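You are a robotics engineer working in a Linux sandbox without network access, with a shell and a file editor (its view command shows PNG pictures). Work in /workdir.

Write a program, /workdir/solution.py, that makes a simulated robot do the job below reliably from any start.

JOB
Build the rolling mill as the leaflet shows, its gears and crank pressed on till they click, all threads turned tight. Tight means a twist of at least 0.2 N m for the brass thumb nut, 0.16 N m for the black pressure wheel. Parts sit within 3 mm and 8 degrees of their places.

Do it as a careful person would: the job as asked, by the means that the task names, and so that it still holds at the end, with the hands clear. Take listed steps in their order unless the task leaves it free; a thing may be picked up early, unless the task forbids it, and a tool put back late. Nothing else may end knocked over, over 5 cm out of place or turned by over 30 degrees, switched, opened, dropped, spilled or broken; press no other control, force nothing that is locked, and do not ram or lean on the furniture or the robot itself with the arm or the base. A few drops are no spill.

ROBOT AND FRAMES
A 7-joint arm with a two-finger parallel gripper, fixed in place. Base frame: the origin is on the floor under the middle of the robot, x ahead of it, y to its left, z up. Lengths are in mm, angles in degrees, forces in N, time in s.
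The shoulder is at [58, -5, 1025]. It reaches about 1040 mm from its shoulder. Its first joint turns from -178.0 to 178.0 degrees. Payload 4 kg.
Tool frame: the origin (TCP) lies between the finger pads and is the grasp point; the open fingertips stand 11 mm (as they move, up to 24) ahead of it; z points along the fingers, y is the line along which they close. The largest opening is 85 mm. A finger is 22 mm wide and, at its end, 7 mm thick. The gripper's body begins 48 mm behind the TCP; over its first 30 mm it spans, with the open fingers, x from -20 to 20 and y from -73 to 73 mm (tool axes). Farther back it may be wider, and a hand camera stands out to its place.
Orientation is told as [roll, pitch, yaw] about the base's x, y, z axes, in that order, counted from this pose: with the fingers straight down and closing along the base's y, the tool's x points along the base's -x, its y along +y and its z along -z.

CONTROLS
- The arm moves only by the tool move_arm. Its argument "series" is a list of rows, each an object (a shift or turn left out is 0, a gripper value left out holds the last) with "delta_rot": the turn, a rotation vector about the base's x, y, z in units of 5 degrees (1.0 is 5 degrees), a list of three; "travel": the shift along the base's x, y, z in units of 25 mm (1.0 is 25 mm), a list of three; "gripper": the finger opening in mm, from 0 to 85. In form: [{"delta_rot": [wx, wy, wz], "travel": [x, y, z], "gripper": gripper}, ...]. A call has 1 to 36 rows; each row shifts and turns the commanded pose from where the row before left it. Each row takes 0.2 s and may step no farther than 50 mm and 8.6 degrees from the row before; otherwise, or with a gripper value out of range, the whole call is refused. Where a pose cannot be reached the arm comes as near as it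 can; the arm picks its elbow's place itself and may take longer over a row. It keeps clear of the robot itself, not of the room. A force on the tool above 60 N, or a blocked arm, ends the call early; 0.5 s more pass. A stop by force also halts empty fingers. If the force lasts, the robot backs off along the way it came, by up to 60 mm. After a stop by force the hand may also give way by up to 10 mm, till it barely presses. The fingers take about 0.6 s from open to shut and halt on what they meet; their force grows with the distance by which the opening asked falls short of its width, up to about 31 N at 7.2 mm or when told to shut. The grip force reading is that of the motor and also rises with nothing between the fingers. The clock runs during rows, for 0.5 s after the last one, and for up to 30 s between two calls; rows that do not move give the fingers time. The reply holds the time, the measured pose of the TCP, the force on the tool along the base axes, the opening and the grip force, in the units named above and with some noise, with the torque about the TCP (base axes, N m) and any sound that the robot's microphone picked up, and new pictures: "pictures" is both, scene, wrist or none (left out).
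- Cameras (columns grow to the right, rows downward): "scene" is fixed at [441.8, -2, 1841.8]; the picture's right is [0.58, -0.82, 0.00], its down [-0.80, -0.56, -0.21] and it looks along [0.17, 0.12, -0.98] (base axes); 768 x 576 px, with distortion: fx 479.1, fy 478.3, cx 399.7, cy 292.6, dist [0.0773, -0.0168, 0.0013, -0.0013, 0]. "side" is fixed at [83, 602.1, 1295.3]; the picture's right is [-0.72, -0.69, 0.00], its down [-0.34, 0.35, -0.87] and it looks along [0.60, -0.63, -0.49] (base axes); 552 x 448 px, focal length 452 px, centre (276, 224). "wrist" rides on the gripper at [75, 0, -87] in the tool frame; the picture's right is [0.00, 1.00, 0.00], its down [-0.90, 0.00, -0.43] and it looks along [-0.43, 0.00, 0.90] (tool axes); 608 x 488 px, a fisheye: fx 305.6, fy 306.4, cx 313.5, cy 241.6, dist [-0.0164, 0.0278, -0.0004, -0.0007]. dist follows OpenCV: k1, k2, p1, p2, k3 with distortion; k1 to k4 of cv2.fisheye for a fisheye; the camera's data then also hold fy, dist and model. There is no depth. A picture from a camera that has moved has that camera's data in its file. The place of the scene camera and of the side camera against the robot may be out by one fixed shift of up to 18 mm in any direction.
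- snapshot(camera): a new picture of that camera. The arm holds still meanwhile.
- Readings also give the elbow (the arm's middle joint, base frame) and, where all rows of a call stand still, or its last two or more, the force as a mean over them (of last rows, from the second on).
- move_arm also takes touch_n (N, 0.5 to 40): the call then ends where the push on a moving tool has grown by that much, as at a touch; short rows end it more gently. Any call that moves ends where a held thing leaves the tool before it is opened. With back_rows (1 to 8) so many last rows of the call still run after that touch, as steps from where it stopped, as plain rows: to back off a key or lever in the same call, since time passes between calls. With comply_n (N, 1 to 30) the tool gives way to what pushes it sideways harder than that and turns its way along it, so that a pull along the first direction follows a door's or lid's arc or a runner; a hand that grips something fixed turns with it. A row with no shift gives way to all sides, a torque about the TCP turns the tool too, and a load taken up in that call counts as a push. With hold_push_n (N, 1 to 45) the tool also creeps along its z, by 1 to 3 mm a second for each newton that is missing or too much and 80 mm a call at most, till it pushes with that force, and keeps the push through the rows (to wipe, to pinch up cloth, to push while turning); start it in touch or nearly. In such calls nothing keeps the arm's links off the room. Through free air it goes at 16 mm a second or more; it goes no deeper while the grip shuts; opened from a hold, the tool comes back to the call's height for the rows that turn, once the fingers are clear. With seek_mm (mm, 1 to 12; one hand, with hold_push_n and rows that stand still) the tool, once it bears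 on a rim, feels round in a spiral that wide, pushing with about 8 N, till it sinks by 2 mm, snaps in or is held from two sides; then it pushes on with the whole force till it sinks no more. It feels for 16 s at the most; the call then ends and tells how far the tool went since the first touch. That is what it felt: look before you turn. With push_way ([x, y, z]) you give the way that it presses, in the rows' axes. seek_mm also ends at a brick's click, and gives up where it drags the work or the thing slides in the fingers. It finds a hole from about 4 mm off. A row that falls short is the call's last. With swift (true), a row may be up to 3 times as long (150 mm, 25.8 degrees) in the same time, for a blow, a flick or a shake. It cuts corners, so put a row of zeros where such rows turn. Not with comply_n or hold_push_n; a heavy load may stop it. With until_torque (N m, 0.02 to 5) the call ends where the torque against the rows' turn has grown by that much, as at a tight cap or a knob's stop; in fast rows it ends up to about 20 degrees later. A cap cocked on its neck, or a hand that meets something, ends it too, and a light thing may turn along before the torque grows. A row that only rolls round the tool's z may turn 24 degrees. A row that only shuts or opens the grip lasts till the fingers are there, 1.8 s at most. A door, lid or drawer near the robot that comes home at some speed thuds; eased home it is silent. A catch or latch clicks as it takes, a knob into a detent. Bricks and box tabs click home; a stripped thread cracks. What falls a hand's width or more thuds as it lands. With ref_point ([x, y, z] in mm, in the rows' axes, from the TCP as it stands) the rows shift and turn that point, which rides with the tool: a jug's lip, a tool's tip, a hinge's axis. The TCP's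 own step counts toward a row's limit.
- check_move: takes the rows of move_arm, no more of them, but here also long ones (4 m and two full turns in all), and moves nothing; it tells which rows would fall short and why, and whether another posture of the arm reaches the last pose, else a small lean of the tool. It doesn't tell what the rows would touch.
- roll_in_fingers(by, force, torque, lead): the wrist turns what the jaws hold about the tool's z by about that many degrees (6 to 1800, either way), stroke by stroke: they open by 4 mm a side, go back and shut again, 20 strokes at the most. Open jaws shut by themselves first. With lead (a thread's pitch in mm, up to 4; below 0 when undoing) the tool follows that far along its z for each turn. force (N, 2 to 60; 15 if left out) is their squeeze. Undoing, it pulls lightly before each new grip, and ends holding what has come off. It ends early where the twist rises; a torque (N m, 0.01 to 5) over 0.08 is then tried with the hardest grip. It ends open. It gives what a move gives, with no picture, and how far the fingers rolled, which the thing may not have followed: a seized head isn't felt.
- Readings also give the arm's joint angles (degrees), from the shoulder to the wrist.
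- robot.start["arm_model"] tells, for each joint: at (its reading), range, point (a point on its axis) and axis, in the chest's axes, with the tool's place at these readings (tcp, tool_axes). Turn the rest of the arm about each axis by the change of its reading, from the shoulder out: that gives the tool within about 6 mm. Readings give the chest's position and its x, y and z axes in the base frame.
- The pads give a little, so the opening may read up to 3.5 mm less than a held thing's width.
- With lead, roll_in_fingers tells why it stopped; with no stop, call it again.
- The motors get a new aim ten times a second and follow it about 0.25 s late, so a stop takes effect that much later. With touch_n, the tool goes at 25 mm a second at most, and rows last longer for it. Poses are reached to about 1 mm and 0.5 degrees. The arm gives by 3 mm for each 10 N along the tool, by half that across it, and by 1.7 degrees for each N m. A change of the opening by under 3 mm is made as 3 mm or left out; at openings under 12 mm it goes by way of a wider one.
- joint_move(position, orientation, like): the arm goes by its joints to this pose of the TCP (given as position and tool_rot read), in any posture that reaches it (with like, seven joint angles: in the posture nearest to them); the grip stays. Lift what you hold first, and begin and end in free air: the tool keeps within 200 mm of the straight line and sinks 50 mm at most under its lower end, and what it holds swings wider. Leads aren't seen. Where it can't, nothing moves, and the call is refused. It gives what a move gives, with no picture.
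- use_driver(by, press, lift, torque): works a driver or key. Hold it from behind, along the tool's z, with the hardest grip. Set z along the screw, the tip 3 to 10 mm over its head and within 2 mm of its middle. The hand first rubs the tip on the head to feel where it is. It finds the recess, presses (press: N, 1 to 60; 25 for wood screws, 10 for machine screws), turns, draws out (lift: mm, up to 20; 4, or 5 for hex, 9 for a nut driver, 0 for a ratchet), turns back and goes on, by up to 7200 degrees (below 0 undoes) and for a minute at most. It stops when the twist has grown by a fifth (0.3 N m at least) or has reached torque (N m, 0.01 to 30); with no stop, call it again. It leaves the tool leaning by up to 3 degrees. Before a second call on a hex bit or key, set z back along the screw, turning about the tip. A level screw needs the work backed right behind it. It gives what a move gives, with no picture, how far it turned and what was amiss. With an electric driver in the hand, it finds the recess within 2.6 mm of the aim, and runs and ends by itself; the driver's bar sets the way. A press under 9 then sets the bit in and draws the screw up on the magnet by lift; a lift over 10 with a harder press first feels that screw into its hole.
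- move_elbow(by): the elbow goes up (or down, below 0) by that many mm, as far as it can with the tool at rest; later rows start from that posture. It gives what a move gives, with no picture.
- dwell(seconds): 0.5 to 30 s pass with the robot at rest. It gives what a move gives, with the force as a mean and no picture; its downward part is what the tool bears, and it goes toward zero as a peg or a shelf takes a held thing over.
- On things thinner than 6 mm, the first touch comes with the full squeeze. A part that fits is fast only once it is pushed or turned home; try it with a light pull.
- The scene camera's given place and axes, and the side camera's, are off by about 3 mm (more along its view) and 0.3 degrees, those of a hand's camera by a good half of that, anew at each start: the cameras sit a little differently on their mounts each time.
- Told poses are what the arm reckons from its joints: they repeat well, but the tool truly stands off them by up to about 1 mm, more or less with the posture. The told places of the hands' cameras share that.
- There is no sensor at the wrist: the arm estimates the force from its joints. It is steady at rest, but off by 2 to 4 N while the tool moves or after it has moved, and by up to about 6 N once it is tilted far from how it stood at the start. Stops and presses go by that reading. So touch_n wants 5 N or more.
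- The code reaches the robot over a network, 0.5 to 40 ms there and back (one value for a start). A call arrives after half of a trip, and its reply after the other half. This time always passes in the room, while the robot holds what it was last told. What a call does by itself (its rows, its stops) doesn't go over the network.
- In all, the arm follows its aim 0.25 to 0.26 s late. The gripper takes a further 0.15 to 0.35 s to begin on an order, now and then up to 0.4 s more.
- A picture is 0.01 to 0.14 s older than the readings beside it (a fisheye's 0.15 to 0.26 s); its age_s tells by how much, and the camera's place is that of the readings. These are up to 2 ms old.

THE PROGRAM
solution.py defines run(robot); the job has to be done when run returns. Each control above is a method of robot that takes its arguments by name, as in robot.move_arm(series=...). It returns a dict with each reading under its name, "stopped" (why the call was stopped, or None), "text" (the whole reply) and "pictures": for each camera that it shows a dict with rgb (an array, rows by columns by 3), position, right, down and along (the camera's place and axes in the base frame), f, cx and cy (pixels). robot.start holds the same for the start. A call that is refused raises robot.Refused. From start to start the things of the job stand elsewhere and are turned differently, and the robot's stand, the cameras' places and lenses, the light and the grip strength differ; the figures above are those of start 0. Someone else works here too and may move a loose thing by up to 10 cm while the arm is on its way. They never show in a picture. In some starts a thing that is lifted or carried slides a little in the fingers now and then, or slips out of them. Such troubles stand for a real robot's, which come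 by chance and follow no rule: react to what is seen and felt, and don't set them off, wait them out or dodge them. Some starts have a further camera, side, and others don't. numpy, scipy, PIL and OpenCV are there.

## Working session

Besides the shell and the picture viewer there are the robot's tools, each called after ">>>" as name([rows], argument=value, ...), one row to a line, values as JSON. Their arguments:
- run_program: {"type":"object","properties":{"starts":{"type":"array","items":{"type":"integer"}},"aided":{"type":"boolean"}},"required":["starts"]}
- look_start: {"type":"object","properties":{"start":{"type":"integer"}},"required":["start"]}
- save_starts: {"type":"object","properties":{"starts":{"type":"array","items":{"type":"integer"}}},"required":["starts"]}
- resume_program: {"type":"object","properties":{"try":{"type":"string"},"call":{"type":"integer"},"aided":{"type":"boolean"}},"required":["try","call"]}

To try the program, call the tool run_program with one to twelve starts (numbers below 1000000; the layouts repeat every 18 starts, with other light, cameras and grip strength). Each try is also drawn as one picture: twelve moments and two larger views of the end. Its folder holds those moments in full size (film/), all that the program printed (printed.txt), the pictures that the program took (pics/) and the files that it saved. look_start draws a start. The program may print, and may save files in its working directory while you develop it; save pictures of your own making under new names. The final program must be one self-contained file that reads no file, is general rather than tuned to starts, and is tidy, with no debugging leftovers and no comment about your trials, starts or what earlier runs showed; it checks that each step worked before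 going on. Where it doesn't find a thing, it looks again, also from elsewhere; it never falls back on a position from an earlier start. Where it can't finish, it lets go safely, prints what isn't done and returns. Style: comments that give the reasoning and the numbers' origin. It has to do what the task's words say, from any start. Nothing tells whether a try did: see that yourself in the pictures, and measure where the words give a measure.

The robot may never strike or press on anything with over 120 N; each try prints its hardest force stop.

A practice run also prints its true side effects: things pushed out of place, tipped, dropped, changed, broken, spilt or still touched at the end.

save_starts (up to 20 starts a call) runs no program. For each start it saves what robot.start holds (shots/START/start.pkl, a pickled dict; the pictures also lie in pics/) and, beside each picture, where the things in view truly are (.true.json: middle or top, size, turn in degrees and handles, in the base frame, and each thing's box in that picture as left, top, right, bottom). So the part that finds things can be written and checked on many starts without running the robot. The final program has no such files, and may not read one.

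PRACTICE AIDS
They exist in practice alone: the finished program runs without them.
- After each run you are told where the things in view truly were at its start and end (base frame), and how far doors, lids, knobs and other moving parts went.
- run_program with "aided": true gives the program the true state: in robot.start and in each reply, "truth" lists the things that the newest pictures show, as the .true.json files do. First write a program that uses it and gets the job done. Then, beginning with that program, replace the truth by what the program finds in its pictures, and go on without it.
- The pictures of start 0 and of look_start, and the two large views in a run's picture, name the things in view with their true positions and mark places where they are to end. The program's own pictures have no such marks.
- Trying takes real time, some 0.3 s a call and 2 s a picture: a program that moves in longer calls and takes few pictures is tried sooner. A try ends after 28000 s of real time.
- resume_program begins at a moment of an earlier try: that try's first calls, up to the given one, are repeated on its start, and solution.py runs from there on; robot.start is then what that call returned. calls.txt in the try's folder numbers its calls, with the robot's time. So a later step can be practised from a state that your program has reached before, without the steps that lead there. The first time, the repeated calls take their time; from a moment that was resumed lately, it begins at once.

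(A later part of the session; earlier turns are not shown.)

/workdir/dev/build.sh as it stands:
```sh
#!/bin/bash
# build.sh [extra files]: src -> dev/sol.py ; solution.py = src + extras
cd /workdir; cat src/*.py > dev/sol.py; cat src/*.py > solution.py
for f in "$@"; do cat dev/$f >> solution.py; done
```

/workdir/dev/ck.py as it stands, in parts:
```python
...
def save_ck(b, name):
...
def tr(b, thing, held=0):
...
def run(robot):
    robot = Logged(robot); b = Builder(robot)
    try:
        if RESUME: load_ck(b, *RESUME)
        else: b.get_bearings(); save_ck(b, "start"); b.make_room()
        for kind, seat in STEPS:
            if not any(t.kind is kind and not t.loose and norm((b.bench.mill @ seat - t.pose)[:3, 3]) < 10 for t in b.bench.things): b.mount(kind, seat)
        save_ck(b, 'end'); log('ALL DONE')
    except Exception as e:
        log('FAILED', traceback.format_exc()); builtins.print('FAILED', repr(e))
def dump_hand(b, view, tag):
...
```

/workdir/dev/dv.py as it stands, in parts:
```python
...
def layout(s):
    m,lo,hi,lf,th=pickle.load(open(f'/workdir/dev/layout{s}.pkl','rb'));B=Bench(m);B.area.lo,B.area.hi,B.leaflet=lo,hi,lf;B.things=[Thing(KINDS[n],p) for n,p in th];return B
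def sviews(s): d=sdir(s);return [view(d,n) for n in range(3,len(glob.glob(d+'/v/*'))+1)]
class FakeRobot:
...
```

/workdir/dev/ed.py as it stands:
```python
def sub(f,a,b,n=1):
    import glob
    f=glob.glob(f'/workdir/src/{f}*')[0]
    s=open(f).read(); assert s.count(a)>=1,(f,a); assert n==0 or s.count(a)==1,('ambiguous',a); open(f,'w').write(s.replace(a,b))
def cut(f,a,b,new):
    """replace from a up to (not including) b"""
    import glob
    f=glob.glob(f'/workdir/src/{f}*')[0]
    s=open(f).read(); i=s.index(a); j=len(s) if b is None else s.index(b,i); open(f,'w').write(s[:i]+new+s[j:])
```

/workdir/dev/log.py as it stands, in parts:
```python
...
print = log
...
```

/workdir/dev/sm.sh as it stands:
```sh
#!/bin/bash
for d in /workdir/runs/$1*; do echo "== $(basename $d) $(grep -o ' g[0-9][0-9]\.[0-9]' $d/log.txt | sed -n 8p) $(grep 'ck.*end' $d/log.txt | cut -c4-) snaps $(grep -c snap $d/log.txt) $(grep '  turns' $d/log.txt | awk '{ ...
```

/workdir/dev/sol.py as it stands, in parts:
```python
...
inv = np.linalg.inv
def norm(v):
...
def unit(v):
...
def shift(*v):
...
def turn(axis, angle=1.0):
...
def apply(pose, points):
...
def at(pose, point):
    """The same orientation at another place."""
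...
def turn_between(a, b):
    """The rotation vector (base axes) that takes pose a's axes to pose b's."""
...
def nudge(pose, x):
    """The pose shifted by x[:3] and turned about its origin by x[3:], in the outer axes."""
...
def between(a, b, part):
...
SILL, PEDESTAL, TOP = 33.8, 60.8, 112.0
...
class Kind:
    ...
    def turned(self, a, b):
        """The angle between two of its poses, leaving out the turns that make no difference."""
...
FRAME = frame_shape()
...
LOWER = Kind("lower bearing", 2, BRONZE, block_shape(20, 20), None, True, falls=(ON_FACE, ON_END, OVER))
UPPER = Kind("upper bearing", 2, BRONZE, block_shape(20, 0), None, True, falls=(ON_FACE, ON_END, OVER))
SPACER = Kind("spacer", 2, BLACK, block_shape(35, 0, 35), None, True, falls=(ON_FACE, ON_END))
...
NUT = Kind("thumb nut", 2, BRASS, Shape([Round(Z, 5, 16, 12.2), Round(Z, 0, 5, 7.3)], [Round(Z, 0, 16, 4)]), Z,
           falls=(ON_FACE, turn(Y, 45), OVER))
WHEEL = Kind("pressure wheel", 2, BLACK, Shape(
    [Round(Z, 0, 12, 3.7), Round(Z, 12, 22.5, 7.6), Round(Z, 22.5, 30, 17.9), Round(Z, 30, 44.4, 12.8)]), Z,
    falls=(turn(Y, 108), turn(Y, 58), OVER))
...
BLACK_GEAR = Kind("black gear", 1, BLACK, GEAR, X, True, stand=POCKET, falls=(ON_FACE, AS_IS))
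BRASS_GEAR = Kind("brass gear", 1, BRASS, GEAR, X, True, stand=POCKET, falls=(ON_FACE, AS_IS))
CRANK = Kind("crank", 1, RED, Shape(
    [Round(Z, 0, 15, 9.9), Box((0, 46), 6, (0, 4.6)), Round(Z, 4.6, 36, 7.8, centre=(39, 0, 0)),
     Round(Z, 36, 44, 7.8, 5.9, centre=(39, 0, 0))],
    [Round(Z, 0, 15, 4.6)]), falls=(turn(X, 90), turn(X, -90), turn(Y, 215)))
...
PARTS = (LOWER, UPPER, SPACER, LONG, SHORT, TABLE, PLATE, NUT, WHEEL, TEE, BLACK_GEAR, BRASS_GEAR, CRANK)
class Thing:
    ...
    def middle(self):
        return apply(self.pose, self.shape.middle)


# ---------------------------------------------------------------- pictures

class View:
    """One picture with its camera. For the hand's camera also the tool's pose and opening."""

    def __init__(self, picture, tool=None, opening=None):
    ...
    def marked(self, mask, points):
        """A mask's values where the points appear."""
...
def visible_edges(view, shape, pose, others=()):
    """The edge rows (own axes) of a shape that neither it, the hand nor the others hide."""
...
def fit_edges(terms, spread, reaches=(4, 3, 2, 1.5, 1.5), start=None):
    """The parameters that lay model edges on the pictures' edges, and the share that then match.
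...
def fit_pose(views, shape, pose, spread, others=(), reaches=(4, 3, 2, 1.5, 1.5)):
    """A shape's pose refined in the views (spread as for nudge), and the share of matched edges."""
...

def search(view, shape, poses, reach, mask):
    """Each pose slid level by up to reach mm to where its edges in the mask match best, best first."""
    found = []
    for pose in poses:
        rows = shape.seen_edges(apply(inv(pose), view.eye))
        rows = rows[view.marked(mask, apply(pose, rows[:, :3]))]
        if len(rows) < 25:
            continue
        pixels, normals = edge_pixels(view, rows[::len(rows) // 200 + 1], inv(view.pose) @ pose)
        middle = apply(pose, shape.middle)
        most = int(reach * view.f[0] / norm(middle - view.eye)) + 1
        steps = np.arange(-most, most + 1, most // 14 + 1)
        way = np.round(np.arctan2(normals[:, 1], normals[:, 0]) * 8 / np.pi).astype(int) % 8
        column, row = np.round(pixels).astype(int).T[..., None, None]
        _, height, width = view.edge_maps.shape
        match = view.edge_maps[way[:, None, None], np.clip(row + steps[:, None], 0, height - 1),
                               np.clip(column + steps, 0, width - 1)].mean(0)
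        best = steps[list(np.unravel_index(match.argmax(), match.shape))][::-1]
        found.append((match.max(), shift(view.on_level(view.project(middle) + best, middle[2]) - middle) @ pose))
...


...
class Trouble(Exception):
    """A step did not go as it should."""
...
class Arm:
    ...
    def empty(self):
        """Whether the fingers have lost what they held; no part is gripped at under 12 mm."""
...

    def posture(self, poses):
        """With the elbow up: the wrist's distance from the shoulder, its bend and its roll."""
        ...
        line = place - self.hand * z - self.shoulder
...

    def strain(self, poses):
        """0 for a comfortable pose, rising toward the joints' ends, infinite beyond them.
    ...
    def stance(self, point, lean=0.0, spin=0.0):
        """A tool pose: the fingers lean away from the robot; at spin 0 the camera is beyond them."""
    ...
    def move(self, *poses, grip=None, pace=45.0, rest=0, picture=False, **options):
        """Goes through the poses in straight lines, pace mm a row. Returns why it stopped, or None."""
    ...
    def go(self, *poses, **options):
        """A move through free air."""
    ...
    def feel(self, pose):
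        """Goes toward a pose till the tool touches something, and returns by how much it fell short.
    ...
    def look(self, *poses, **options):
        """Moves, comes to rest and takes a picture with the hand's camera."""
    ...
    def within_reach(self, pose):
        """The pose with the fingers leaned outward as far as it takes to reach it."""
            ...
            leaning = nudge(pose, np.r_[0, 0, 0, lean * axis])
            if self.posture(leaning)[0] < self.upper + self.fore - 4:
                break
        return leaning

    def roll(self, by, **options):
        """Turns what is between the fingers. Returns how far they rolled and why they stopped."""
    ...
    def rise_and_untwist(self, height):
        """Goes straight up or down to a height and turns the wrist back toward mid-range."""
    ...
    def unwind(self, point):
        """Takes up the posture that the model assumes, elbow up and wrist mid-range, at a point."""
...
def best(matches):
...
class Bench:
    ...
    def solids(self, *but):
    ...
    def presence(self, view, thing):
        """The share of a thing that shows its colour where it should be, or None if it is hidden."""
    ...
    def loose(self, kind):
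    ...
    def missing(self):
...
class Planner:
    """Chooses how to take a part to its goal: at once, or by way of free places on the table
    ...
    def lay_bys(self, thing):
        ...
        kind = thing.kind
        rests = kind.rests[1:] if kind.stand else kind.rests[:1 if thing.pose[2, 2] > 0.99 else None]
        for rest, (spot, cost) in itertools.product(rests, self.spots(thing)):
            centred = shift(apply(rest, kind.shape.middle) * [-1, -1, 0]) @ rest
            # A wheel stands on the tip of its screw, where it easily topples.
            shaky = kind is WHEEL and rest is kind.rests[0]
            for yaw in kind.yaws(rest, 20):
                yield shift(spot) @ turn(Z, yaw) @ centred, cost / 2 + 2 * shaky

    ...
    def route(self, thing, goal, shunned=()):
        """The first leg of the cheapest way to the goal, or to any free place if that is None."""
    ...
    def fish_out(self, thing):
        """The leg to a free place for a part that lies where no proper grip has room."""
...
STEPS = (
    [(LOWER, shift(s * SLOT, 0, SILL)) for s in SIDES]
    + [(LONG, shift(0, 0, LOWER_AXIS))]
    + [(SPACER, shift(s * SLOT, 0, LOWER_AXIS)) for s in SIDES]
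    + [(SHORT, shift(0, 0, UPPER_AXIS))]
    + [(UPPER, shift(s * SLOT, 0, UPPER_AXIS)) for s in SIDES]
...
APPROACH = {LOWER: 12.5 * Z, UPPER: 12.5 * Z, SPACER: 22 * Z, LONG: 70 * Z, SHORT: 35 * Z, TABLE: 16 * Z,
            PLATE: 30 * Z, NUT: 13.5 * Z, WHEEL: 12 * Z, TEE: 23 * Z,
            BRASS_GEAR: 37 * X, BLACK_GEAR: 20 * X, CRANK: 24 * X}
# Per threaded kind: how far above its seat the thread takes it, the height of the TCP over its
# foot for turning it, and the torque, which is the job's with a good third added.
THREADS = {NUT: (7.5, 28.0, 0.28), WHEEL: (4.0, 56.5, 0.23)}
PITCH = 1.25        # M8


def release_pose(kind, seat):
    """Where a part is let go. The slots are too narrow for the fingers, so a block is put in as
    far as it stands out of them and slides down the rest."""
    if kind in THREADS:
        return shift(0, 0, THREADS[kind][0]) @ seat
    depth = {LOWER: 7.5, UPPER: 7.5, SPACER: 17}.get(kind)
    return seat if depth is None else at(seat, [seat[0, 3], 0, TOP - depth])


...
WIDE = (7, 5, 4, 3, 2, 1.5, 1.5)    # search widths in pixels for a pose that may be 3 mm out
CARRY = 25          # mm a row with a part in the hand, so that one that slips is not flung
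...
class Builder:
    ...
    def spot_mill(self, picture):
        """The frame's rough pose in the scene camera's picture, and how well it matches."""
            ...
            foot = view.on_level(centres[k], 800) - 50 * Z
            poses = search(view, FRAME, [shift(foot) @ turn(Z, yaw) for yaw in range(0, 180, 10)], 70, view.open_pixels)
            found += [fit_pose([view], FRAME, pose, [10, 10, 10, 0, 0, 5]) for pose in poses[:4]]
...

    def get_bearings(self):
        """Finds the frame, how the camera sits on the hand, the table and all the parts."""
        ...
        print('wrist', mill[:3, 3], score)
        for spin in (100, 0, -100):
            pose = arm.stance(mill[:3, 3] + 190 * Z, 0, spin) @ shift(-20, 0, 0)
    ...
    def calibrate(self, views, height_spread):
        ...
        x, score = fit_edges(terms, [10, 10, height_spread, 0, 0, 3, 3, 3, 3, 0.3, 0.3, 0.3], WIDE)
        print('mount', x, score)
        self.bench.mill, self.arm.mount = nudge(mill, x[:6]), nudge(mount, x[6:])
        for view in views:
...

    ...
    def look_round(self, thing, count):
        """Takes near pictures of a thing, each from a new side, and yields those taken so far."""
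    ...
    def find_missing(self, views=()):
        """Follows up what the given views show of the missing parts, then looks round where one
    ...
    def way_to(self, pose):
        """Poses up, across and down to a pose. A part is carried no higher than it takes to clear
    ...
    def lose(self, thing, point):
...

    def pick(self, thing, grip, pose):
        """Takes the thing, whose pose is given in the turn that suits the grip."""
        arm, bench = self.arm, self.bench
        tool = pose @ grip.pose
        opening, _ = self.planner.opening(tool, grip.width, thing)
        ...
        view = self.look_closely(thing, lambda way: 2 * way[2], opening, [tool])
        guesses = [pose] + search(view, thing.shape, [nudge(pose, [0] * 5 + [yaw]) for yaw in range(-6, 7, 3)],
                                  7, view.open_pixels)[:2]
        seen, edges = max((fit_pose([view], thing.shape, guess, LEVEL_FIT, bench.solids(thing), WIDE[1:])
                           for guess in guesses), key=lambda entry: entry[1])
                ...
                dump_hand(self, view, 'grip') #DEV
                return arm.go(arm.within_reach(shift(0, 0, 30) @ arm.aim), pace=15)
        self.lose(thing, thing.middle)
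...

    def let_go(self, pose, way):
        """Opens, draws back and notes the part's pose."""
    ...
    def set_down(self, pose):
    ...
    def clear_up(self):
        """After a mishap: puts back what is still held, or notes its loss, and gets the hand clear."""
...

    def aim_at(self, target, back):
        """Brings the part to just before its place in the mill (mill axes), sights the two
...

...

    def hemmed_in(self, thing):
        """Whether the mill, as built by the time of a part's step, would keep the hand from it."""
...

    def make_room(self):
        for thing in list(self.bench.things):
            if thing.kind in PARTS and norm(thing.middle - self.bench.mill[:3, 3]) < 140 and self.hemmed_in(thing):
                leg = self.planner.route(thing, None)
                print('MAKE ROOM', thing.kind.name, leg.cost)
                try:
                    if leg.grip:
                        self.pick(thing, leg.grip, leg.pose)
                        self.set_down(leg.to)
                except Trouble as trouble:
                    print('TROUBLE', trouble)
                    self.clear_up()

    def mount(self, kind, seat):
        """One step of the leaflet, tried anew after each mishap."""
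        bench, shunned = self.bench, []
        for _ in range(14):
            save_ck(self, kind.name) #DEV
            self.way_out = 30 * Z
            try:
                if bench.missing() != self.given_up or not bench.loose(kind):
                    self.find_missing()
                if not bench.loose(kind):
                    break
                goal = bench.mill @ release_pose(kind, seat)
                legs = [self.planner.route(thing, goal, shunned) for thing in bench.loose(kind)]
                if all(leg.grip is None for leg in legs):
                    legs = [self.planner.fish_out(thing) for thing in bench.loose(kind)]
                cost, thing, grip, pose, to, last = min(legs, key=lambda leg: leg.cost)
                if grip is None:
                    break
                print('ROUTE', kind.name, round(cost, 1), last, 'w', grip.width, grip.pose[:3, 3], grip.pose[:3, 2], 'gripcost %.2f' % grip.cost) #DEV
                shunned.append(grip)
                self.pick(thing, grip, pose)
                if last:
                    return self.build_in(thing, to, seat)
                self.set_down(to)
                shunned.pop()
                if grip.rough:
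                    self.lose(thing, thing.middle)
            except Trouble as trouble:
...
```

```bash
cd /workdir/dev; cp -r ../src ../src_020; cat > /tmp/e.py <<'E'
import sys; sys.path.insert(0,'/workdir/dev')
from ed import *
# --- reach
sub('40','''            if self.posture(leaning)[0] < self.upper + self.fore - 4:
''','''            span, bend, _ = self.posture(leaning)
            if span < self.upper + self.fore - 4 and bend < 114:
''')
# --- wheels are never set down on their tips
sub('60','''        rests = kind.rests[1:] if kind.stand else kind.rests[:1 if thing.pose[2, 2] > 0.99 else None]
''','''        rests = kind.rests[:1 if thing.pose[2, 2] > 0.99 else None]
        if kind.stand or kind is WHEEL:     # a wheel would topple from the tip of its screw
            rests = kind.rests[1:]
''')
sub('60','''            # A wheel stands on the tip of its screw, where it easily topples.
            shaky = kind is WHEEL and rest is kind.rests[0]
''','')
sub('60','cost / 2 + 2 * shaky','cost / 2')
# --- threads
sub('65','''# foot for turning it, and the torque, which is the job's with a good third added.
THREADS = {NUT: (7.5, 28.0, 0.28), WHEEL: (4.0, 56.5, 0.23)}
PITCH = 1.25        # M8
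''','''# foot for turning it, and the torque that the job asks for.
THREADS = {NUT: (7.5, 28.0, 0.2), WHEEL: (4.0, 56.5, 0.16)}
PITCH = 1.25        # M8
PRESSED = (BRASS_GEAR, BLACK_GEAR, CRANK)
# The slots are too narrow for the fingers, so a block is put in as far as it stands out of
# them and slides down the rest.
SLOTTED = {LOWER: 7.5, UPPER: 7.5, SPACER: 17}
''')
cut('65','def release_pose',None,'''def release_pose(kind, seat):
    """Where a part is let go."""
    if kind in THREADS:
        return shift(0, 0, THREADS[kind][0]) @ seat
    return at(seat, [seat[0, 3], 0, TOP - SLOTTED[kind]]) if kind in SLOTTED else seat
''')
sub('40','''    def posture(self, poses):''','''    def clicked(self):
        return "snap" in self.sounds or "click" in self.sounds

    def posture(self, poses):''')
# --- bearings
cut('70','    def get_bearings(self):','        for spin in (100, 0, -100):','''    def find_mill(self):
        """The frame's pose, confirmed with the hand's camera from above, and that picture."""
        arm, picture = self.arm, self.robot.start["pictures"]["scene"]
        for swing in (25, -50, 25):
            mill, score = self.spot_mill(picture)
            print('scene', mill[:3, 3], score) #DEV
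            if score > 0.3:
                toward = unit((arm.shoulder - mill[:3, 3]) * [1, 1, 0])
                arm.unwind(mill[:3, 3] + 110 * toward + 340 * Z)
                view = arm.look(arm.stance(mill[:3, 3] + 60 * toward + 300 * Z))
                poses = search(view, FRAME, [shift(0, 0, z) @ mill for z in range(-40, 41, 10)], 30)
                score, mill = best(fit_pose([view], FRAME, pose, [10, 10, 10, 0, 0, 3], reaches=WIDE)[::-1]
                                   for pose in poses[:3])
                print('wrist', mill[:3, 3], score) #DEV
                if score > 0.35:
                    return mill, view
            # The arm itself may be what hides it.
            aside = shift(arm.shoulder) @ turn(Z, swing) @ shift(-arm.shoulder) @ arm.aim
            arm.go(aside)
            picture = self.robot.snapshot(camera="scene")["pictures"]["scene"]
        raise Trouble("the mill's frame is not to be seen")

    def get_bearings(self):
        """Finds the frame, how the camera sits on the hand, the table and all the parts."""
        arm = self.arm
        mill, *views = self.find_mill()
''')
sub('30','def search(view, shape, poses, reach, mask):','def search(view, shape, poses, reach, mask=None):')
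sub('30','rows = rows[view.marked(mask, apply(pose, rows[:, :3]))]','rows = rows[view.marked(view.open_pixels if mask is None else mask, apply(pose, rows[:, :3]))]')
sub('70',', 70, view.open_pixels)',', 70)')
sub('70','''        guesses = [pose] + search(view, thing.shape, [nudge(pose, [0] * 5 + [yaw]) for yaw in range(-6, 7, 3)],
                                  7, view.open_pixels)[:2]
''','''        turned = [nudge(pose, [0, 0, 0, 0, 0, yaw]) for yaw in range(-6, 7, 3)]
        guesses = [pose] + search(view, thing.shape, turned, 7)[:2]
''')
# --- putting in
cut('70','    def aim_at(self','    def hemmed_in','''    def sag(self, view):
        """By how far the held part has slid down in the fingers since they shut on it."""
        shape, down = self.held.shape, unit(-view.tool[2, :3] * [1, 0, 1])

        def fitted(view, guess):
            def in_hand(x):
                return shift((guess + x[0]) * down + x[1] * np.cross(Y, down)) @ self.in_hand
            rows = visible_edges(view, shape, view.tool @ in_hand([0, 0]))
            x, score = fit_edges([(view, rows, lambda x: inv(self.arm.mount) @ in_hand(x))], [2, 0.5], WIDE[3:])
            return score - 0.015 * guess, guess + x[0]

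        sag = best(fitted(view, guess) for guess in range(0, 16, 2))[1] - fitted(self.first_sight, 0)[1]
        # The camera looks nearly along that line, so less than 2 mm cannot be told from none.
        return sag if sag > 2 else 0.0

    def aim_at(self, target):
        """Brings the part to just before its place (mill axes) and sights the two together.
        Returns the tool's pose that puts it there, and by how far the part hangs lower than that."""
        arm, bench, thing = self.arm, self.bench, self.held
        back = APPROACH[thing.kind]
        hover = bench.mill @ shift(back + 8 * unit(back)) @ target @ inv(self.in_hand)
        there = norm(hover[:3, 3] - arm.place) < norm(back) + 15
        view = arm.look(*[hover] if there else self.way_to(hover), pace=CARRY)
        mill, score = fit_pose([view], FRAME, bench.mill, [1, 1, 0, 0, 0, 0],
                               bench.solids(thing)[1:] + [(thing.shape, view.tool @ self.in_hand)])
        print('frame', (inv(bench.mill) @ mill)[:3, 3], round(score, 2)) #DEV
        if thing.kind not in PRESSED and score > 0.4 and norm((mill - bench.mill)[:3, 3]) < 1.5:
            bench.mill = between(bench.mill, mill, 0.4)
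        dump_hand(self, view, 'hover') #DEV
        return bench.mill @ target @ inv(self.in_hand), self.sag(view)

    def put_in(self, target):
        """Slides the held part into its place, feeling round for the way in if it meets a rim."""
        arm, kind = self.arm, self.held.kind
        way = self.bench.mill[:3, :3] @ unit(APPROACH[kind])
        # Push fits take up to 24 N.
        for seek, push in ((3, 24), (5, 32)):
            tool, sag = self.aim_at(target)
            if sag: print('SLID', kind.name, round(sag, 1)) #DEV
            self.way_out = way * norm(APPROACH[kind])
            arm.go(shift(self.way_out + sag * Z) @ tool, rest=2)
            # A part that sags meets its seat early; a block meets nothing but the slot's rim.
            early = 0 if kind in SLOTTED else sag
            for _ in range(3):
                short = arm.feel(shift(way * ((tool - arm.aim)[:3, 3] @ way - 0.5)) @ arm.aim) - 0.5
                print('   short', round(short, 1)); tr(self, self.held, 1) #DEV
                if arm.empty():
                    raise Trouble(f"the {kind.name} left the fingers")
                if kind not in PRESSED and short < early + 2.5:
                    return
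                arm.move(rest=4, hold_push_n=push if kind in PRESSED else 8, seek_mm=seek, push_way=(-way).tolist())
                left = (arm.place - tool[:3, 3]) @ way
                print('   left', round(left, 1), inv(self.bench.mill)[:3, :3] @ (arm.place - tool[:3, 3])) #DEV
                # No rim is nearer to its seat than 7 mm.
                if arm.clicked() if kind in PRESSED else left < (1 if kind in SLOTTED else early + 4.5):
                    return
                if not 0 < left < short - 2:
                    break
        raise Trouble(f"the {kind.name} does not go in")

    def check(self, thing):
        """Makes sure that a part sits where it was put. From aslant, a wrong height shows as a shift."""
        bench = self.bench
        for views in self.look_round(thing, 3):
            pose, edges = fit_pose(views, thing.shape, thing.pose, [2, 2, 0, 0, 0, 4], bench.solids(thing))
            shares = [bench.presence(view, thing) for view in views]
            print('CHECK', thing.kind.name, views[-1].n, [s and round(float(s), 2) for s in shares], inv(bench.mill)[:3, :3] @ (pose - thing.pose)[:3, 3], round(thing.kind.turned(pose, thing.pose), 1), round(edges, 2)); tr(self, thing) #DEV
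            if (np.mean([share for share in shares if share is not None] or [0]) > 0.5
                    and edges > 0.4 * thing.kind.sharpness and thing.is_at(pose, 2.5)):
                return
        self.lose(thing, thing.middle)
        raise Trouble(f"the {thing.kind.name} does not sit right")

    def tighten(self, thing, seat):
        """Screws home a part that stands on its thread. One that binds early is backed off once."""
        arm, seat = self.arm, self.bench.mill @ seat
        travel, height, torque = THREADS[thing.kind]
        home, left = arm.stance(apply(seat, height * Z)), (thing.pose - seat)[2, 3]
        arm.go(*self.way_to(shift(0, 0, left + 20) @ home), grip=38, rest=2)
        stopped = "" if arm.feel(shift(0, 0, left) @ home) < 3 else "in the way"
        margin = 1.4
        for second_try in (False, True):
            while not stopped and margin > 1:
                # The fingers creep up from stroke to stroke.
                arm.move(at(arm.aim, home[:3, 3] + max(left, 0) * Z), touch_n=10)
                rolled, stopped = arm.roll(900, lead=PITCH, torque=margin * torque)
                left -= PITCH * rolled / 360
                # Where it should be home, weak fingers slip before they reach so much more than is asked.
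                margin -= 0.12 * (left < 0 or rolled < 360)
            tight = "torque" in stopped and left < 2 and "crack" not in arm.sounds
            if tight or second_try or "twist" not in stopped:
                break
            arm.roll(-min(900, 360 * abs(travel - left) / PITCH + 90), lead=-PITCH, force=40)
            arm.move(grip=38, rest=2)
            left, stopped = min(travel, left + 2.5 * PITCH), ""
        print('   turns', (travel - left) / PITCH, margin, stopped) #DEV
        arm.move(grip=38)
        arm.rise_and_untwist(home[2, 3] + travel + 45)
        if not tight:
            self.lose(thing, thing.middle)
            raise Trouble(f"the {thing.kind.name} did not come tight")
        thing.pose = seat

    def build_in(self, thing, to, seat):
        """Takes the held part to the pose where it is let go in the mill."""
        arm, bench, kind = self.arm, self.bench, thing.kind
        target = inv(bench.mill) @ to
        try:
            self.put_in(target)
        except Trouble:
            # A part that slips out right over its place may well have dropped into it.
            if not arm.empty() or kind in PRESSED or norm((arm.pose @ self.in_hand - to)[:2, 3]) > 10:
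                raise
        self.let_go(bench.mill @ (target if kind in THREADS else seat), bench.mill[:3, :3] @ unit(APPROACH[kind]))
        thing.loose = False
        self.check(thing)

    def make_fast(self, thing, seat):
        thing.loose = False
        if thing.kind in THREADS:
            self.tighten(thing, seat)
            self.check(thing)

''')
sub('25','''        return apply(self.pose, self.shape.middle)
''','''        return apply(self.pose, self.shape.middle)

    def is_at(self, pose, slack, play=np.zeros(3)):
        """Whether it is within slack mm of a pose, or of the straight way from there along play."""
        off = (self.pose - pose)[:3, 3]
        off = off - np.clip(off @ unit(play), 0, norm(play)) * unit(play)
        return norm(off) < slack and self.kind.turned(self.pose, pose) < 7
''')
cut('70','    def make_room(self):',None,'''    def make_room(self):
        """Moves aside the parts that lie so near the frame that they could not be taken later."""
        for thing in list(self.bench.things):
            near = thing.kind in PARTS and norm(thing.middle - self.bench.mill[:3, 3]) < 140
            if near and thing in self.bench.things and self.hemmed_in(thing):
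                leg = self.planner.route(thing, None)
                print('MAKE ROOM', thing.kind.name, leg.cost) #DEV
                try:
                    if leg.grip:
                        self.pick(leg, 30 * Z)
                        self.set_down(leg.to)
                except Trouble as trouble:
                    print('TROUBLE', trouble) #DEV
                    self.clear_up()

    def next_leg(self, kind, seat, shunned):
        """The best carry for one of the loose parts of a kind, or None if there is none."""
        things, goal = self.bench.loose(kind), self.bench.mill @ release_pose(kind, seat)
        legs = [self.planner.route(thing, goal, shunned) for thing in things]
        if not any(leg.grip for leg in legs):
            legs = [self.planner.fish_out(thing) for thing in things]
        return min((leg for leg in legs if leg.grip), key=lambda leg: leg.cost, default=None)

    def mount(self, kind, seat):
        """One step of the leaflet, taken up anew after each mishap."""
        arm, bench, shunned = self.arm, self.bench, []
        approach = bench.mill[:3, :3] @ APPROACH[kind]
        thread = (THREADS[kind][0] if kind in THREADS else 0) * Z
        arm.sounds.clear()
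        for _ in range(14):
            save_ck(self, kind.name) #DEV
            self.way_out = 30 * Z
            try:
                if bench.missing() != self.given_up or not bench.loose(kind):
                    self.find_missing()
                for thing in bench.loose(kind):
                    if thing.is_at(bench.mill @ seat, 3, thread) and (kind not in PRESSED or arm.clicked()):
                        return self.make_fast(thing, seat)
                leg = self.next_leg(kind, seat, shunned)
                if leg is None:
                    break
                print('ROUTE', kind.name, round(leg.cost, 1), leg.last, 'w', leg.grip.width, leg.grip.pose[:3, 3], leg.grip.pose[:3, 2], 'gripcost %.2f' % leg.grip.cost, 'ROUGH' * leg.grip.rough) #DEV
                shunned.append(leg.grip)
                # One that is stuck on its way in is drawn back along that way.
                self.pick(leg, approach if leg.thing.is_at(bench.mill @ seat, 5, approach) else 30 * Z)
                if leg.last:
                    self.build_in(leg.thing, leg.to, seat)
                    return self.make_fast(leg.thing, seat)
                self.set_down(leg.to)
                shunned.pop()
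                if leg.grip.rough:
                    self.lose(leg.thing, leg.thing.middle)
            except Trouble as trouble:
                print('TROUBLE', trouble) #DEV
                self.clear_up()
        raise Trouble(f"the {kind.name} could not be brought to its place")

    def withdraw(self):
        """Takes the hand well clear of the work."""
        arm = self.arm
        if self.bench:
            arm.move(*self.way_to(arm.stance(apply(self.bench.mill, [0, -100, 330]))))


def run(robot):
    builder, to_do = Builder(robot), list(STEPS)
    try:
        builder.get_bearings()
        builder.make_room()
        while to_do:
            builder.mount(*to_do[0])
            to_do.pop(0)
        print("The mill is built.")
    except (Trouble, robot.Refused) as trouble:
        print(f"Stopped: {trouble}. Not mounted: {', '.join(kind.name for kind, _ in to_do)}.")
        builder.clear_up()
    builder.withdraw()
''')
sub('70','''    def pick(self, thing, grip, pose):
        """Takes the thing, whose pose is given in the turn that suits the grip."""
        arm, bench = self.arm, self.bench
''','''    def pick(self, leg, lift):
        """Takes the part of a leg, after a last look at it, and draws it away by lift."""
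        arm, bench, thing, grip, pose = self.arm, self.bench, leg.thing, leg.grip, leg.pose
''')
sub('70','return arm.go(arm.within_reach(shift(0, 0, 30) @ arm.aim), pace=15)','return arm.go(arm.within_reach(shift(lift) @ arm.aim), pace=15)')
sub('70',"        print('mount', x, score)\n","        print('mount', x, score) #DEV\n")
E
python3 /tmp/e.py; grep -h "^scene\|^wrist\|^mount" ../runs/0{19,20}*/log.txt | awk '{print $1,$NF}' | sort | awk '{a[$1]=a[$1] sprintf(" %.2f",$2)} END{for(k in a)print k,a[k]}'
```

```text
scene  0.62 0.65 0.70 0.70 0.72 0.72 0.74 0.75 0.77 0.78 0.78
wrist  0.67 0.67 0.69 0.70 0.71 0.72 0.73 0.73 0.74 0.74 0.75
mount  0.65 0.65 0.65 0.65 0.66 0.67 0.70 0.70 0.70 0.71 0.71 0.71 0.73 0.73 0.76 0.76 0.76 0.76 0.76 0.76 0.76 0.77
```

>>> save_starts(starts=[2000,2001,2002,2003,2004,2005,2006,2007,2008,2009,2010,2011,2012,2013,2014,2015,2016,2017])

```text
shots/2000: start.pkl, 
shots/2001: start.pkl, 
shots/2002: start.pkl, 
shots/2003: start.pkl, 
shots/2004: start.pkl, 
shots/2005: start.pkl, 
shots/2006: start.pkl, 
shots/2007: start.pkl, 
shots/2008: start.pkl, 
shots/2009: start.pkl, 
shots/2010: start.pkl, 
shots/2011: start.pkl, 
shots/2012: start.pkl, 
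shots/2013: start.pkl, 
shots/2014: start.pkl, 
shots/2015: start.pkl, 
shots/2016: start.pkl, 
shots/2017: start.pkl, 
```

```bash
cd /workdir/dev; sed -i "s/save_ck(b, 'end'); log('ALL DONE')/b.withdraw(); save_ck(b, 'end'); log('ALL DONE')/" ck.py; ./build.sh log.py ck.py; cat > tm.py <<'E'
from dv import *
import sys,time
for s in range(2000,2018):
    r=FakeRobot(s);b=Builder(r);t=time.time();m,sc=b.spot_mill(r.start['pictures']['scene']);L=layout(s%18).mill
    b.bench=layout(s%18);b.planner=Planner(b.arm,b.bench);p=b.arm.stance(apply(L,[0,-100,330]))
    print(s,s%18,round(sc,2),(m-L)[:3,3],turn_between(m,L)[2].round(1),r.start['position'],list(r.start['pictures']),r.start['pictures']['scene']['rgb'].mean((0,1)).round(),r.start['pictures']['wrist']['rgb'].shape,b.arm.strain(p))
E
python3 tm.py
```

```text
2000 2 0.79 [ 1.38  1.31 18.15] 0.0 [475.5, 263.0, 1064.2] ['scene', 'wrist', 'side'] [134. 119. 103.] (488, 608, 3) 0.0
2001 3 0.74 [-5.27  0.26 17.67] -0.2 [276.5, 254.7, 1142.6] ['scene', 'wrist', 'side'] [150. 131. 111.] (488, 608, 3) 0.0
2002 4 0.67 [-9.58 -0.88 15.52] -0.3 [99.3, 466.8, 1048.6] ['scene', 'wrist', 'side'] [158. 146. 119.] (488, 608, 3) 0.0
2003 5 0.68 [-2.19  1.35 17.51] 0.4 [427.2, 169.8, 1094.8] ['scene', 'wrist', 'side'] [142. 133. 119.] (488, 608, 3) 0.0
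2004 6 0.65 [ 0.74  7.6  21.83] -0.2 [360.8, 105.5, 1144.2] ['scene', 'wrist', 'side'] [129. 119. 106.] (488, 608, 3) 0.0
2005 7 0.69 [-1.72  1.88 21.17] 0.4 [427.4, -168.5, 1062.3] ['scene', 'wrist', 'side'] [120. 118. 109.] (488, 608, 3) 0.0
2006 8 0.7 [-3.19  0.05 18.09] -0.2 [433.7, 175.9, 1125.1] ['scene', 'wrist', 'side'] [135. 130. 120.] (488, 608, 3) 0.0
2007 9 0.65 [-5.56  2.12 13.42] -0.1 [177.0, 331.9, 1104.7] ['scene', 'wrist', 'side'] [132. 121. 106.] (488, 608, 3) 0.0
2008 10 0.7 [-2.7  -8.73 10.17] -0.5 [414.1, 200.6, 1117.3] ['scene', 'wrist', 'side'] [142. 130. 113.] (488, 608, 3) 0.0
2009 11 0.66 [-3.35  3.36 15.92] -0.1 [457.7, 93.7, 1100.2] ['scene', 'wrist', 'side'] [130. 119. 109.] (488, 608, 3) 0.0
2010 12 0.74 [-1.66  1.53 23.88] -0.1 [484.2, 246.2, 1073.7] ['scene', 'wrist', 'side'] [129. 114.  95.] (488, 608, 3) 0.0
2011 13 0.69 [-2.91  0.9   9.05] -0.1 [350.7, 263.3, 1116.7] ['scene', 'wrist', 'side'] [128. 116. 104.] (488, 608, 3) 0.0
2012 14 0.68 [-2.32  1.42 14.54] -0.2 [131.1, 352.6, 1122.4] ['scene', 'wrist', 'side'] [113. 101.  86.] (488, 608, 3) 0.0
2013 15 0.68 [-0.87  1.83  8.2 ] 0.2 [88.6, 365.0, 1145.4] ['scene', 'wrist', 'side'] [122. 111.  94.] (488, 608, 3) 0.0
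2014 16 0.71 [ 0.22  5.08 18.45] 0.2 [454.2, -191.2, 1079.5] ['scene', 'wrist', 'side'] [122. 114. 104.] (488, 608, 3) 0.0
2015 17 0.72 [-6.13  0.76  9.99] 0.0 [425.2, -176.3, 1069.1] ['scene', 'wrist', 'side'] [126. 114. 103.] (488, 608, 3) 0.0
2016 0 0.68 [-1.37 -1.33 17.47] -0.0 [488.0, -116.1, 1062.4] ['scene', 'wrist', 'side'] [126. 118. 105.] (488, 608, 3) 0.0
2017 1 0.71 [-9.12 -0.22 19.53] 0.0 [258.8, 273.1, 1118.0] ['scene', 'wrist', 'side'] [134. 119. 110.] (488, 608, 3) 0.0
```

>>> run_program(starts=[3,6,7,8,10,11,12,13,15,17], aided=true)

```text
start 3: the program ran to its end; ended at 1355 s after 312 calls; force stops 0; side effects: none; picture: runs/022_start3/film.png
truly, at the start (base frame, mm): 
truly, at the end (base frame, mm): bronze bearing middle [612.0, 209.0, 784.0], turned 135.0 degrees; black spacer block middle [612.0, 209.0, 811.0], turned -45.0 degrees; bronze bearing middle [552.0, 269.0, 839.0], turned -46.0 degrees; steel feed table middle [550.0, 207.0, 806.0], turned -45.0 degrees; bronze bearing middle [552.0, 268.0, 784.0], turned -45.0 degrees; black spacer block middle [552.0, 268.0, 811.0], turned 135.0 degrees; bronze bearing middle [611.0, 209.0, 839.0], turned 135.0 degrees; steel feed table middle [613.0, 270.0, 806.0], turned -44.0 degrees; long steel roll middle [593.0, 228.0, 794.0], turned -135.0 degrees; short steel roll middle [586.0, 234.0, 829.0], turned 45.0 degrees; green mill bridge middle [582.0, 239.0, 870.0], turned -45.0 degrees; silver handle wheel middle [581.0, 239.0, 890.0], turned -45.0 degrees; brass thumb nut middle [636.0, 234.0, 869.0], turned 53.0 degrees; brass thumb nut middle [527.0, 243.0, 869.0], turned -170.0 degrees; black pressure wheel middle [552.0, 268.0, 872.0], turned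 133.0 degrees; black pressure wheel middle [611.0, 209.0, 872.0], turned -27.0 degrees

start 6: the program ran to its end; ended at 1265 s after 290 calls; force stops 0; side effects: none; picture: runs/022_start6/film.png
truly, at the start (base frame, mm): 
truly, at the end (base frame, mm): bronze bearing middle [576.0, 244.0, 784.0], turned 135.0 degrees; black spacer block middle [517.0, 304.0, 811.0], turned -45.0 degrees; bronze bearing middle [517.0, 304.0, 839.0], turned -45.0 degrees; steel feed table middle [578.0, 306.0, 806.0], turned 136.0 degrees; bronze bearing middle [517.0, 304.0, 784.0], turned 135.0 degrees; black spacer block middle [576.0, 244.0, 811.0], turned 135.0 degrees; bronze bearing middle [576.0, 244.0, 839.0], turned -45.0 degrees; steel feed table middle [515.0, 241.0, 806.0], turned 135.0 degrees; long steel roll middle [557.0, 263.0, 794.0], turned 45.0 degrees; short steel roll middle [551.0, 270.0, 829.0], turned -136.0 degrees; green mill bridge middle [547.0, 274.0, 870.0], turned -45.0 degrees; silver handle wheel middle [546.0, 274.0, 890.0], turned -45.0 degrees; brass thumb nut middle [601.0, 269.0, 869.0], turned -70.0 degrees; brass thumb nut middle [492.0, 279.0, 869.0], turned 164.0 degrees; black pressure wheel middle [576.0, 244.0, 872.0], turned -114.0 degrees; black pressure wheel middle [517.0, 303.0, 872.0], turned 69.0 degrees

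start 7: the program ran to its end; ended at 1563 s after 364 calls; force stops 0; side effects: none; picture: runs/022_start7/film.png
truly, at the start (base frame, mm): 
truly, at the end (base frame, mm): bronze bearing middle [164.0, -530.0, 784.0], turned 0.0 degrees; black spacer block middle [249.0, -530.0, 811.0], turned -180.0 degrees; bronze bearing middle [249.0, -530.0, 839.0], turned -180.0 degrees; steel feed table middle [206.0, -485.0, 806.0], turned -180.0 degrees; bronze bearing middle [249.0, -530.0, 784.0], turned 0.0 degrees; black spacer block middle [164.0, -530.0, 811.0], turned 180.0 degrees; bronze bearing middle [164.0, -530.0, 839.0], turned 180.0 degrees; steel feed table middle [207.0, -575.0, 806.0], turned 180.0 degrees; long steel roll middle [192.0, -530.0, 794.0], turned -90.0 degrees; short steel roll middle [200.0, -530.0, 829.0], turned 90.0 degrees; green mill bridge middle [207.0, -530.0, 870.0], turned -180.0 degrees; silver handle wheel middle [207.0, -530.0, 890.0], turned 0.0 degrees; brass thumb nut middle [165.0, -565.0, 869.0], turned -91.0 degrees; brass thumb nut middle [249.0, -495.0, 869.0], turned -133.0 degrees; black pressure wheel middle [165.0, -530.0, 872.0], turned -12.0 degrees; black pressure wheel middle [249.0, -529.0, 872.0], turned 11.0 degrees

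start 8: the program ran to its end; ended at 1360 s after 324 calls; force stops 0; side effects: none; picture: runs/022_start8/film.png
truly, at the start (base frame, mm): 
truly, at the end (base frame, mm): bronze bearing middle [517.0, 304.0, 784.0], turned 135.0 degrees; black spacer block middle [577.0, 244.0, 811.0], turned 135.0 degrees; bronze bearing middle [576.0, 244.0, 839.0], turned -45.0 degrees; steel feed table middle [514.0, 242.0, 806.0], turned -45.0 degrees; bronze bearing middle [577.0, 244.0, 784.0], turned -45.0 degrees; black spacer block middle [517.0, 303.0, 811.0], turned -45.0 degrees; bronze bearing middle [517.0, 303.0, 839.0], turned -45.0 degrees; steel feed table middle [578.0, 305.0, 806.0], turned 135.0 degrees; long steel roll middle [557.0, 264.0, 794.0], turned 45.0 degrees; short steel roll middle [551.0, 270.0, 829.0], turned 45.0 degrees; green mill bridge middle [547.0, 273.0, 870.0], turned -45.0 degrees; silver handle wheel middle [547.0, 273.0, 890.0], turned -46.0 degrees; brass thumb nut middle [492.0, 279.0, 869.0], turned 35.0 degrees; brass thumb nut middle [601.0, 269.0, 869.0], turned -159.0 degrees; black pressure wheel middle [517.0, 303.0, 872.0], turned 87.0 degrees; black pressure wheel middle [577.0, 244.0, 872.0], turned 95.0 degrees

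start 10: the program ran to its end; ended at 1214 s after 276 calls; force stops 0; side effects: none; picture: runs/022_start10/film.png
truly, at the start (base frame, mm): 
truly, at the end (base frame, mm): bronze bearing middle [541.0, 280.0, 784.0], turned 135.0 degrees; black spacer block middle [541.0, 279.0, 811.0], turned -45.0 degrees; bronze bearing middle [481.0, 339.0, 839.0], turned -45.0 degrees; steel feed table middle [479.0, 278.0, 806.0], turned -45.0 degrees; bronze bearing middle [481.0, 339.0, 784.0], turned 135.0 degrees; black spacer block middle [481.0, 339.0, 811.0], turned -45.0 degrees; bronze bearing middle [541.0, 279.0, 839.0], turned -45.0 degrees; steel feed table middle [543.0, 341.0, 806.0], turned 135.0 degrees; long steel roll middle [522.0, 299.0, 794.0], turned -135.0 degrees; short steel roll middle [515.0, 305.0, 829.0], turned 45.0 degrees; green mill bridge middle [511.0, 309.0, 870.0], turned 135.0 degrees; silver handle wheel middle [512.0, 309.0, 890.0], turned 135.0 degrees; brass thumb nut middle [566.0, 304.0, 869.0], turned 58.0 degrees; brass thumb nut middle [457.0, 314.0, 869.0], turned 146.0 degrees; black pressure wheel middle [482.0, 339.0, 872.0], turned -127.0 degrees; black pressure wheel middle [541.0, 279.0, 872.0], turned 146.0 degrees

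start 11: the program ran to its end; ended at 1443 s after 346 calls; force stops 0; side effects: none; picture: runs/022_start11/film.png
truly, at the start (base frame, mm): 
truly, at the end (base frame, mm): bronze bearing middle [647.0, 243.0, 784.0], turned 135.0 degrees; black spacer block middle [588.0, 303.0, 811.0], turned 135.0 degrees; bronze bearing middle [587.0, 303.0, 839.0], turned -45.0 degrees; steel feed table middle [586.0, 242.0, 806.0], turned -45.0 degrees; bronze bearing middle [587.0, 303.0, 784.0], turned -45.0 degrees; black spacer block middle [647.0, 243.0, 811.0], turned 135.0 degrees; bronze bearing middle [647.0, 243.0, 839.0], turned 135.0 degrees; steel feed table middle [649.0, 306.0, 806.0], turned -45.0 degrees; long steel roll middle [628.0, 263.0, 794.0], turned 45.0 degrees; short steel roll middle [622.0, 269.0, 829.0], turned -135.0 degrees; green mill bridge middle [617.0, 273.0, 870.0], turned 135.0 degrees; silver handle wheel middle [617.0, 274.0, 890.0], turned 135.0 degrees; brass thumb nut middle [672.0, 269.0, 869.0], turned 98.0 degrees; brass thumb nut middle [563.0, 279.0, 869.0], turned 23.0 degrees; black pressure wheel middle [647.0, 243.0, 872.0], turned -125.0 degrees; black pressure wheel middle [587.0, 303.0, 872.0], turned 91.0 degrees

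start 12: the program ran to its end; ended at 1271 s after 287 calls; force stops 0; side effects: none; picture: runs/022_start12/film.png
truly, at the start (base frame, mm): 
truly, at the end (base frame, mm): bronze bearing middle [580.0, 99.0, 784.0], turned 90.0 degrees; black spacer block middle [580.0, 99.0, 811.0], turned 90.0 degrees; bronze bearing middle [580.0, 15.0, 839.0], turned 90.0 degrees; steel feed table middle [625.0, 57.0, 806.0], turned -90.0 degrees; bronze bearing middle [580.0, 15.0, 784.0], turned -90.0 degrees; black spacer block middle [580.0, 15.0, 811.0], turned 90.0 degrees; bronze bearing middle [580.0, 99.0, 839.0], turned -90.0 degrees; steel feed table middle [535.0, 57.0, 806.0], turned 90.0 degrees; long steel roll middle [580.0, 42.0, 794.0], turned 0.0 degrees; short steel roll middle [580.0, 51.0, 829.0], turned 180.0 degrees; green mill bridge middle [581.0, 57.0, 870.0], turned -90.0 degrees; silver handle wheel middle [580.0, 57.0, 890.0], turned 92.0 degrees; brass thumb nut middle [615.0, 15.0, 869.0], turned -114.0 degrees; brass thumb nut middle [545.0, 99.0, 869.0], turned -28.0 degrees; black pressure wheel middle [580.0, 15.0, 872.0], turned 81.0 degrees; black pressure wheel middle [581.0, 99.0, 872.0], turned -14.0 degrees

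start 13: the program ran to its end; ended at 1343 s after 315 calls; force stops 0; side effects: none; picture: runs/022_start13/film.png
truly, at the start (base frame, mm): 
truly, at the end (base frame, mm): bronze bearing middle [517.0, 233.0, 784.0], turned 134.0 degrees; black spacer block middle [576.0, 173.0, 811.0], turned -45.0 degrees; bronze bearing middle [576.0, 173.0, 839.0], turned -46.0 degrees; steel feed table middle [514.0, 171.0, 806.0], turned 135.0 degrees; bronze bearing middle [576.0, 173.0, 784.0], turned 135.0 degrees; black spacer block middle [517.0, 233.0, 811.0], turned 135.0 degrees; bronze bearing middle [517.0, 233.0, 839.0], turned -46.0 degrees; steel feed table middle [578.0, 235.0, 806.0], turned -45.0 degrees; long steel roll middle [557.0, 193.0, 794.0], turned 45.0 degrees; short steel roll middle [551.0, 199.0, 829.0], turned 45.0 degrees; green mill bridge middle [547.0, 203.0, 870.0], turned -45.0 degrees; silver handle wheel middle [547.0, 203.0, 890.0], turned -45.0 degrees; brass thumb nut middle [601.0, 198.0, 869.0], turned -115.0 degrees; brass thumb nut middle [492.0, 208.0, 869.0], turned -11.0 degrees; black pressure wheel middle [517.0, 233.0, 872.0], turned 34.0 degrees; black pressure wheel middle [577.0, 174.0, 872.0], turned -89.0 degrees

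start 15: the program ran to its end; ended at 1384 s after 324 calls; force stops 0; side effects: none; picture: runs/022_start15/film.png
truly, at the start (base frame, mm): 
truly, at the end (base frame, mm): bronze bearing middle [411.0, 410.0, 784.0], turned 135.0 degrees; black spacer block middle [411.0, 410.0, 811.0], turned -45.0 degrees; bronze bearing middle [470.0, 350.0, 839.0], turned 135.0 degrees; steel feed table middle [472.0, 411.0, 806.0], turned -45.0 degrees; bronze bearing middle [470.0, 350.0, 784.0], turned 135.0 degrees; black spacer block middle [470.0, 350.0, 811.0], turned 135.0 degrees; bronze bearing middle [411.0, 410.0, 839.0], turned -44.0 degrees; steel feed table middle [409.0, 348.0, 806.0], turned 135.0 degrees; long steel roll middle [451.0, 370.0, 794.0], turned 45.0 degrees; short steel roll middle [445.0, 376.0, 829.0], turned 45.0 degrees; green mill bridge middle [439.0, 380.0, 870.0], turned -45.0 degrees; silver handle wheel middle [440.0, 380.0, 890.0], turned -49.0 degrees; brass thumb nut middle [495.0, 375.0, 869.0], turned -131.0 degrees; brass thumb nut middle [386.0, 385.0, 869.0], turned -41.0 degrees; black pressure wheel middle [410.0, 410.0, 872.0], turned -71.0 degrees; black pressure wheel middle [469.0, 350.0, 872.0], turned -32.0 degrees

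start 17: the program ran to its end; ended at 1373 s after 306 calls; force stops 0; side effects: none; picture: runs/022_start17/film.png
truly, at the start (base frame, mm): 
truly, at the end (base frame, mm): bronze bearing middle [682.0, 208.0, 784.0], turned 134.0 degrees; black spacer block middle [682.0, 208.0, 811.0], turned 134.0 degrees; bronze bearing middle [623.0, 268.0, 839.0], turned -44.0 degrees; steel feed table middle [621.0, 207.0, 806.0], turned 134.0 degrees; bronze bearing middle [623.0, 269.0, 784.0], turned -45.0 degrees; black spacer block middle [623.0, 269.0, 811.0], turned -45.0 degrees; bronze bearing middle [682.0, 208.0, 839.0], turned -45.0 degrees; steel feed table middle [685.0, 270.0, 806.0], turned 136.0 degrees; long steel roll middle [664.0, 227.0, 794.0], turned 44.0 degrees; short steel roll middle [657.0, 234.0, 829.0], turned -136.0 degrees; green mill bridge middle [653.0, 238.0, 870.0], turned -45.0 degrees; silver handle wheel middle [653.0, 238.0, 890.0], turned -44.0 degrees; brass thumb nut middle [598.0, 243.0, 869.0], turned -93.0 degrees; brass thumb nut middle [707.0, 234.0, 869.0], turned 0.0 degrees; black pressure wheel middle [623.0, 267.0, 872.0], turned -80.0 degrees; black pressure wheel middle [682.0, 208.0, 872.0], turned -175.0 degrees
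```

```bash
cd /workdir/dev; ./sm.sh 022 | cut -c1-170
```

```text
== 022_start10  g40.8 ck 276 end real 2332s cpu 78s snaps 3 6.0 6.0 2.9 2.9 
SLID pressure wheel 4.4
== 022_start11  g39.5 ck 346 end real 2681s cpu 90s snaps 3 6.0 6.1 2.9 2.9 
SLID long roller 2.2
TROUBLE a move ended early: stopped in row 11: the held thing left the tool; the commanded pose is now the measured one
EXAMINE spacer  1.3 [-103.6   16.9   17.5]
TROUBLE a move ended early: stopped in row 5: the held thing left the tool; the commanded pose is now the measured one
EXAMINE upper bearing  1.53 [-124.24   -1.27   10.  ]
TROUBLE a move ended early: stopped in row 25: the held thing left the tool; the commanded pose is now the measured one
EXAMINE crank  1.48 [ 320.98 -119.22   23.02]
== 022_start12  g41.9 ck 287 end real 2428s cpu 75s snaps 3 6.1 6.0 3.0 3.0 
SLID thumb nut 2.3
SLID pressure wheel 4.4
SLID black gear 2.0
== 022_start13  g34.5 ck 315 end real 2514s cpu 81s snaps 3 6.0 6.0 3.0 2.9 
TROUBLE a move ended early: stopped in row 9: the held thing left the tool; the commanded pose is now the measured one
EXAMINE pressure wheel  1.37 [303.81 142.54  15.01]
TROUBLE a move ended early: stopped in row 3: the held thing left the tool; the commanded pose is now the measured one
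EXAMINE pressure wheel  1.37 [312.26 152.93  19.43]
== 022_start15  g32.9 ck 324 end real 2566s cpu 79s snaps 3 7.1 6.1 2.9 2.9 
TROUBLE a move ended early: stopped in row 5: the held thing left the tool; the commanded pose is now the measured one
EXAMINE upper bearing  1.52 [ -33.99 -197.66   10.  ]
SLID top plate 5.8
== 022_start17  g33.1 ck 306 end real 2550s cpu 79s snaps 3 6.7 6.0 2.9 3.0 
TROUBLE a move ended early: stopped in row 3: the held thing left the tool; the commanded pose is now the measured one
EXAMINE upper bearing  1.56 [-129.7   -63.18   10.94]
== 022_start3  g37.7 ck 312 end real 2577s cpu 87s snaps 3 6.1 6.0 2.9 2.9 
EXAMINE long roller  0.0 [-214.67  268.47   22.  ]
EXAMINE long roller  1.37 [-246.44   18.48   22.  ]
TROUBLE the lower bearing is not where it was
EXAMINE lower bearing  1.55 [-167.83  100.06   10.  ]
== 022_start6  g44.6 ck 290 end real 2418s cpu 73s snaps 3 6.0 6.0 2.9 3.0 
SLID spacer 4.4
TROUBLE a move ended early: stopped in row 14: the arm was blocked (hand on something outside); the commanded pose is now the meas
SLID pressure wheel 4.4
SLID pressure wheel 4.8
TROUBLE a move ended early: stopped in row 5: the held thing left the tool; the commanded pose is now the measured one
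EXAMINE centre gear  1.31 [ 401.06 -125.09   19.35]
SLID crank 2.8
== 022_start7  g38.3 ck 364 end real 2919s cpu 80s snaps 3 6.6 6.9 2.9 2.9 
TROUBLE the steel table is not where it was
EXAMINE steel table  1.78 [272.98 201.21   5.  ]
SLID crank 3.6
TROUBLE the crank does not go in
TROUBLE the crank does not go in
SLID crank 2.0
TROUBLE the crank does not go in
== 022_start8  g37.6 ck 324 end real 2527s cpu 82s snaps 3 6.0 6.0 2.9 2.9 
heard: thud
TROUBLE a move ended early: stopped in row 3: the held thing left the tool; the commanded pose is now the measured one
EXAMINE spacer  1.44 [-192.26 -122.62   17.5 ]
SLID short roller 2.1
TROUBLE the pressure wheel is not where it was
EXAMINE pressure wheel  1.28 [  64.43 -178.55   15.8 ]
TROUBLE a move ended early: stopped in row 4: the held thing left the tool; the commanded pose is now the measured one
EXAMINE thumb nut  1.88 [ 143.47 -117.41    8.  ]
SLID pressure wheel 5.6
```

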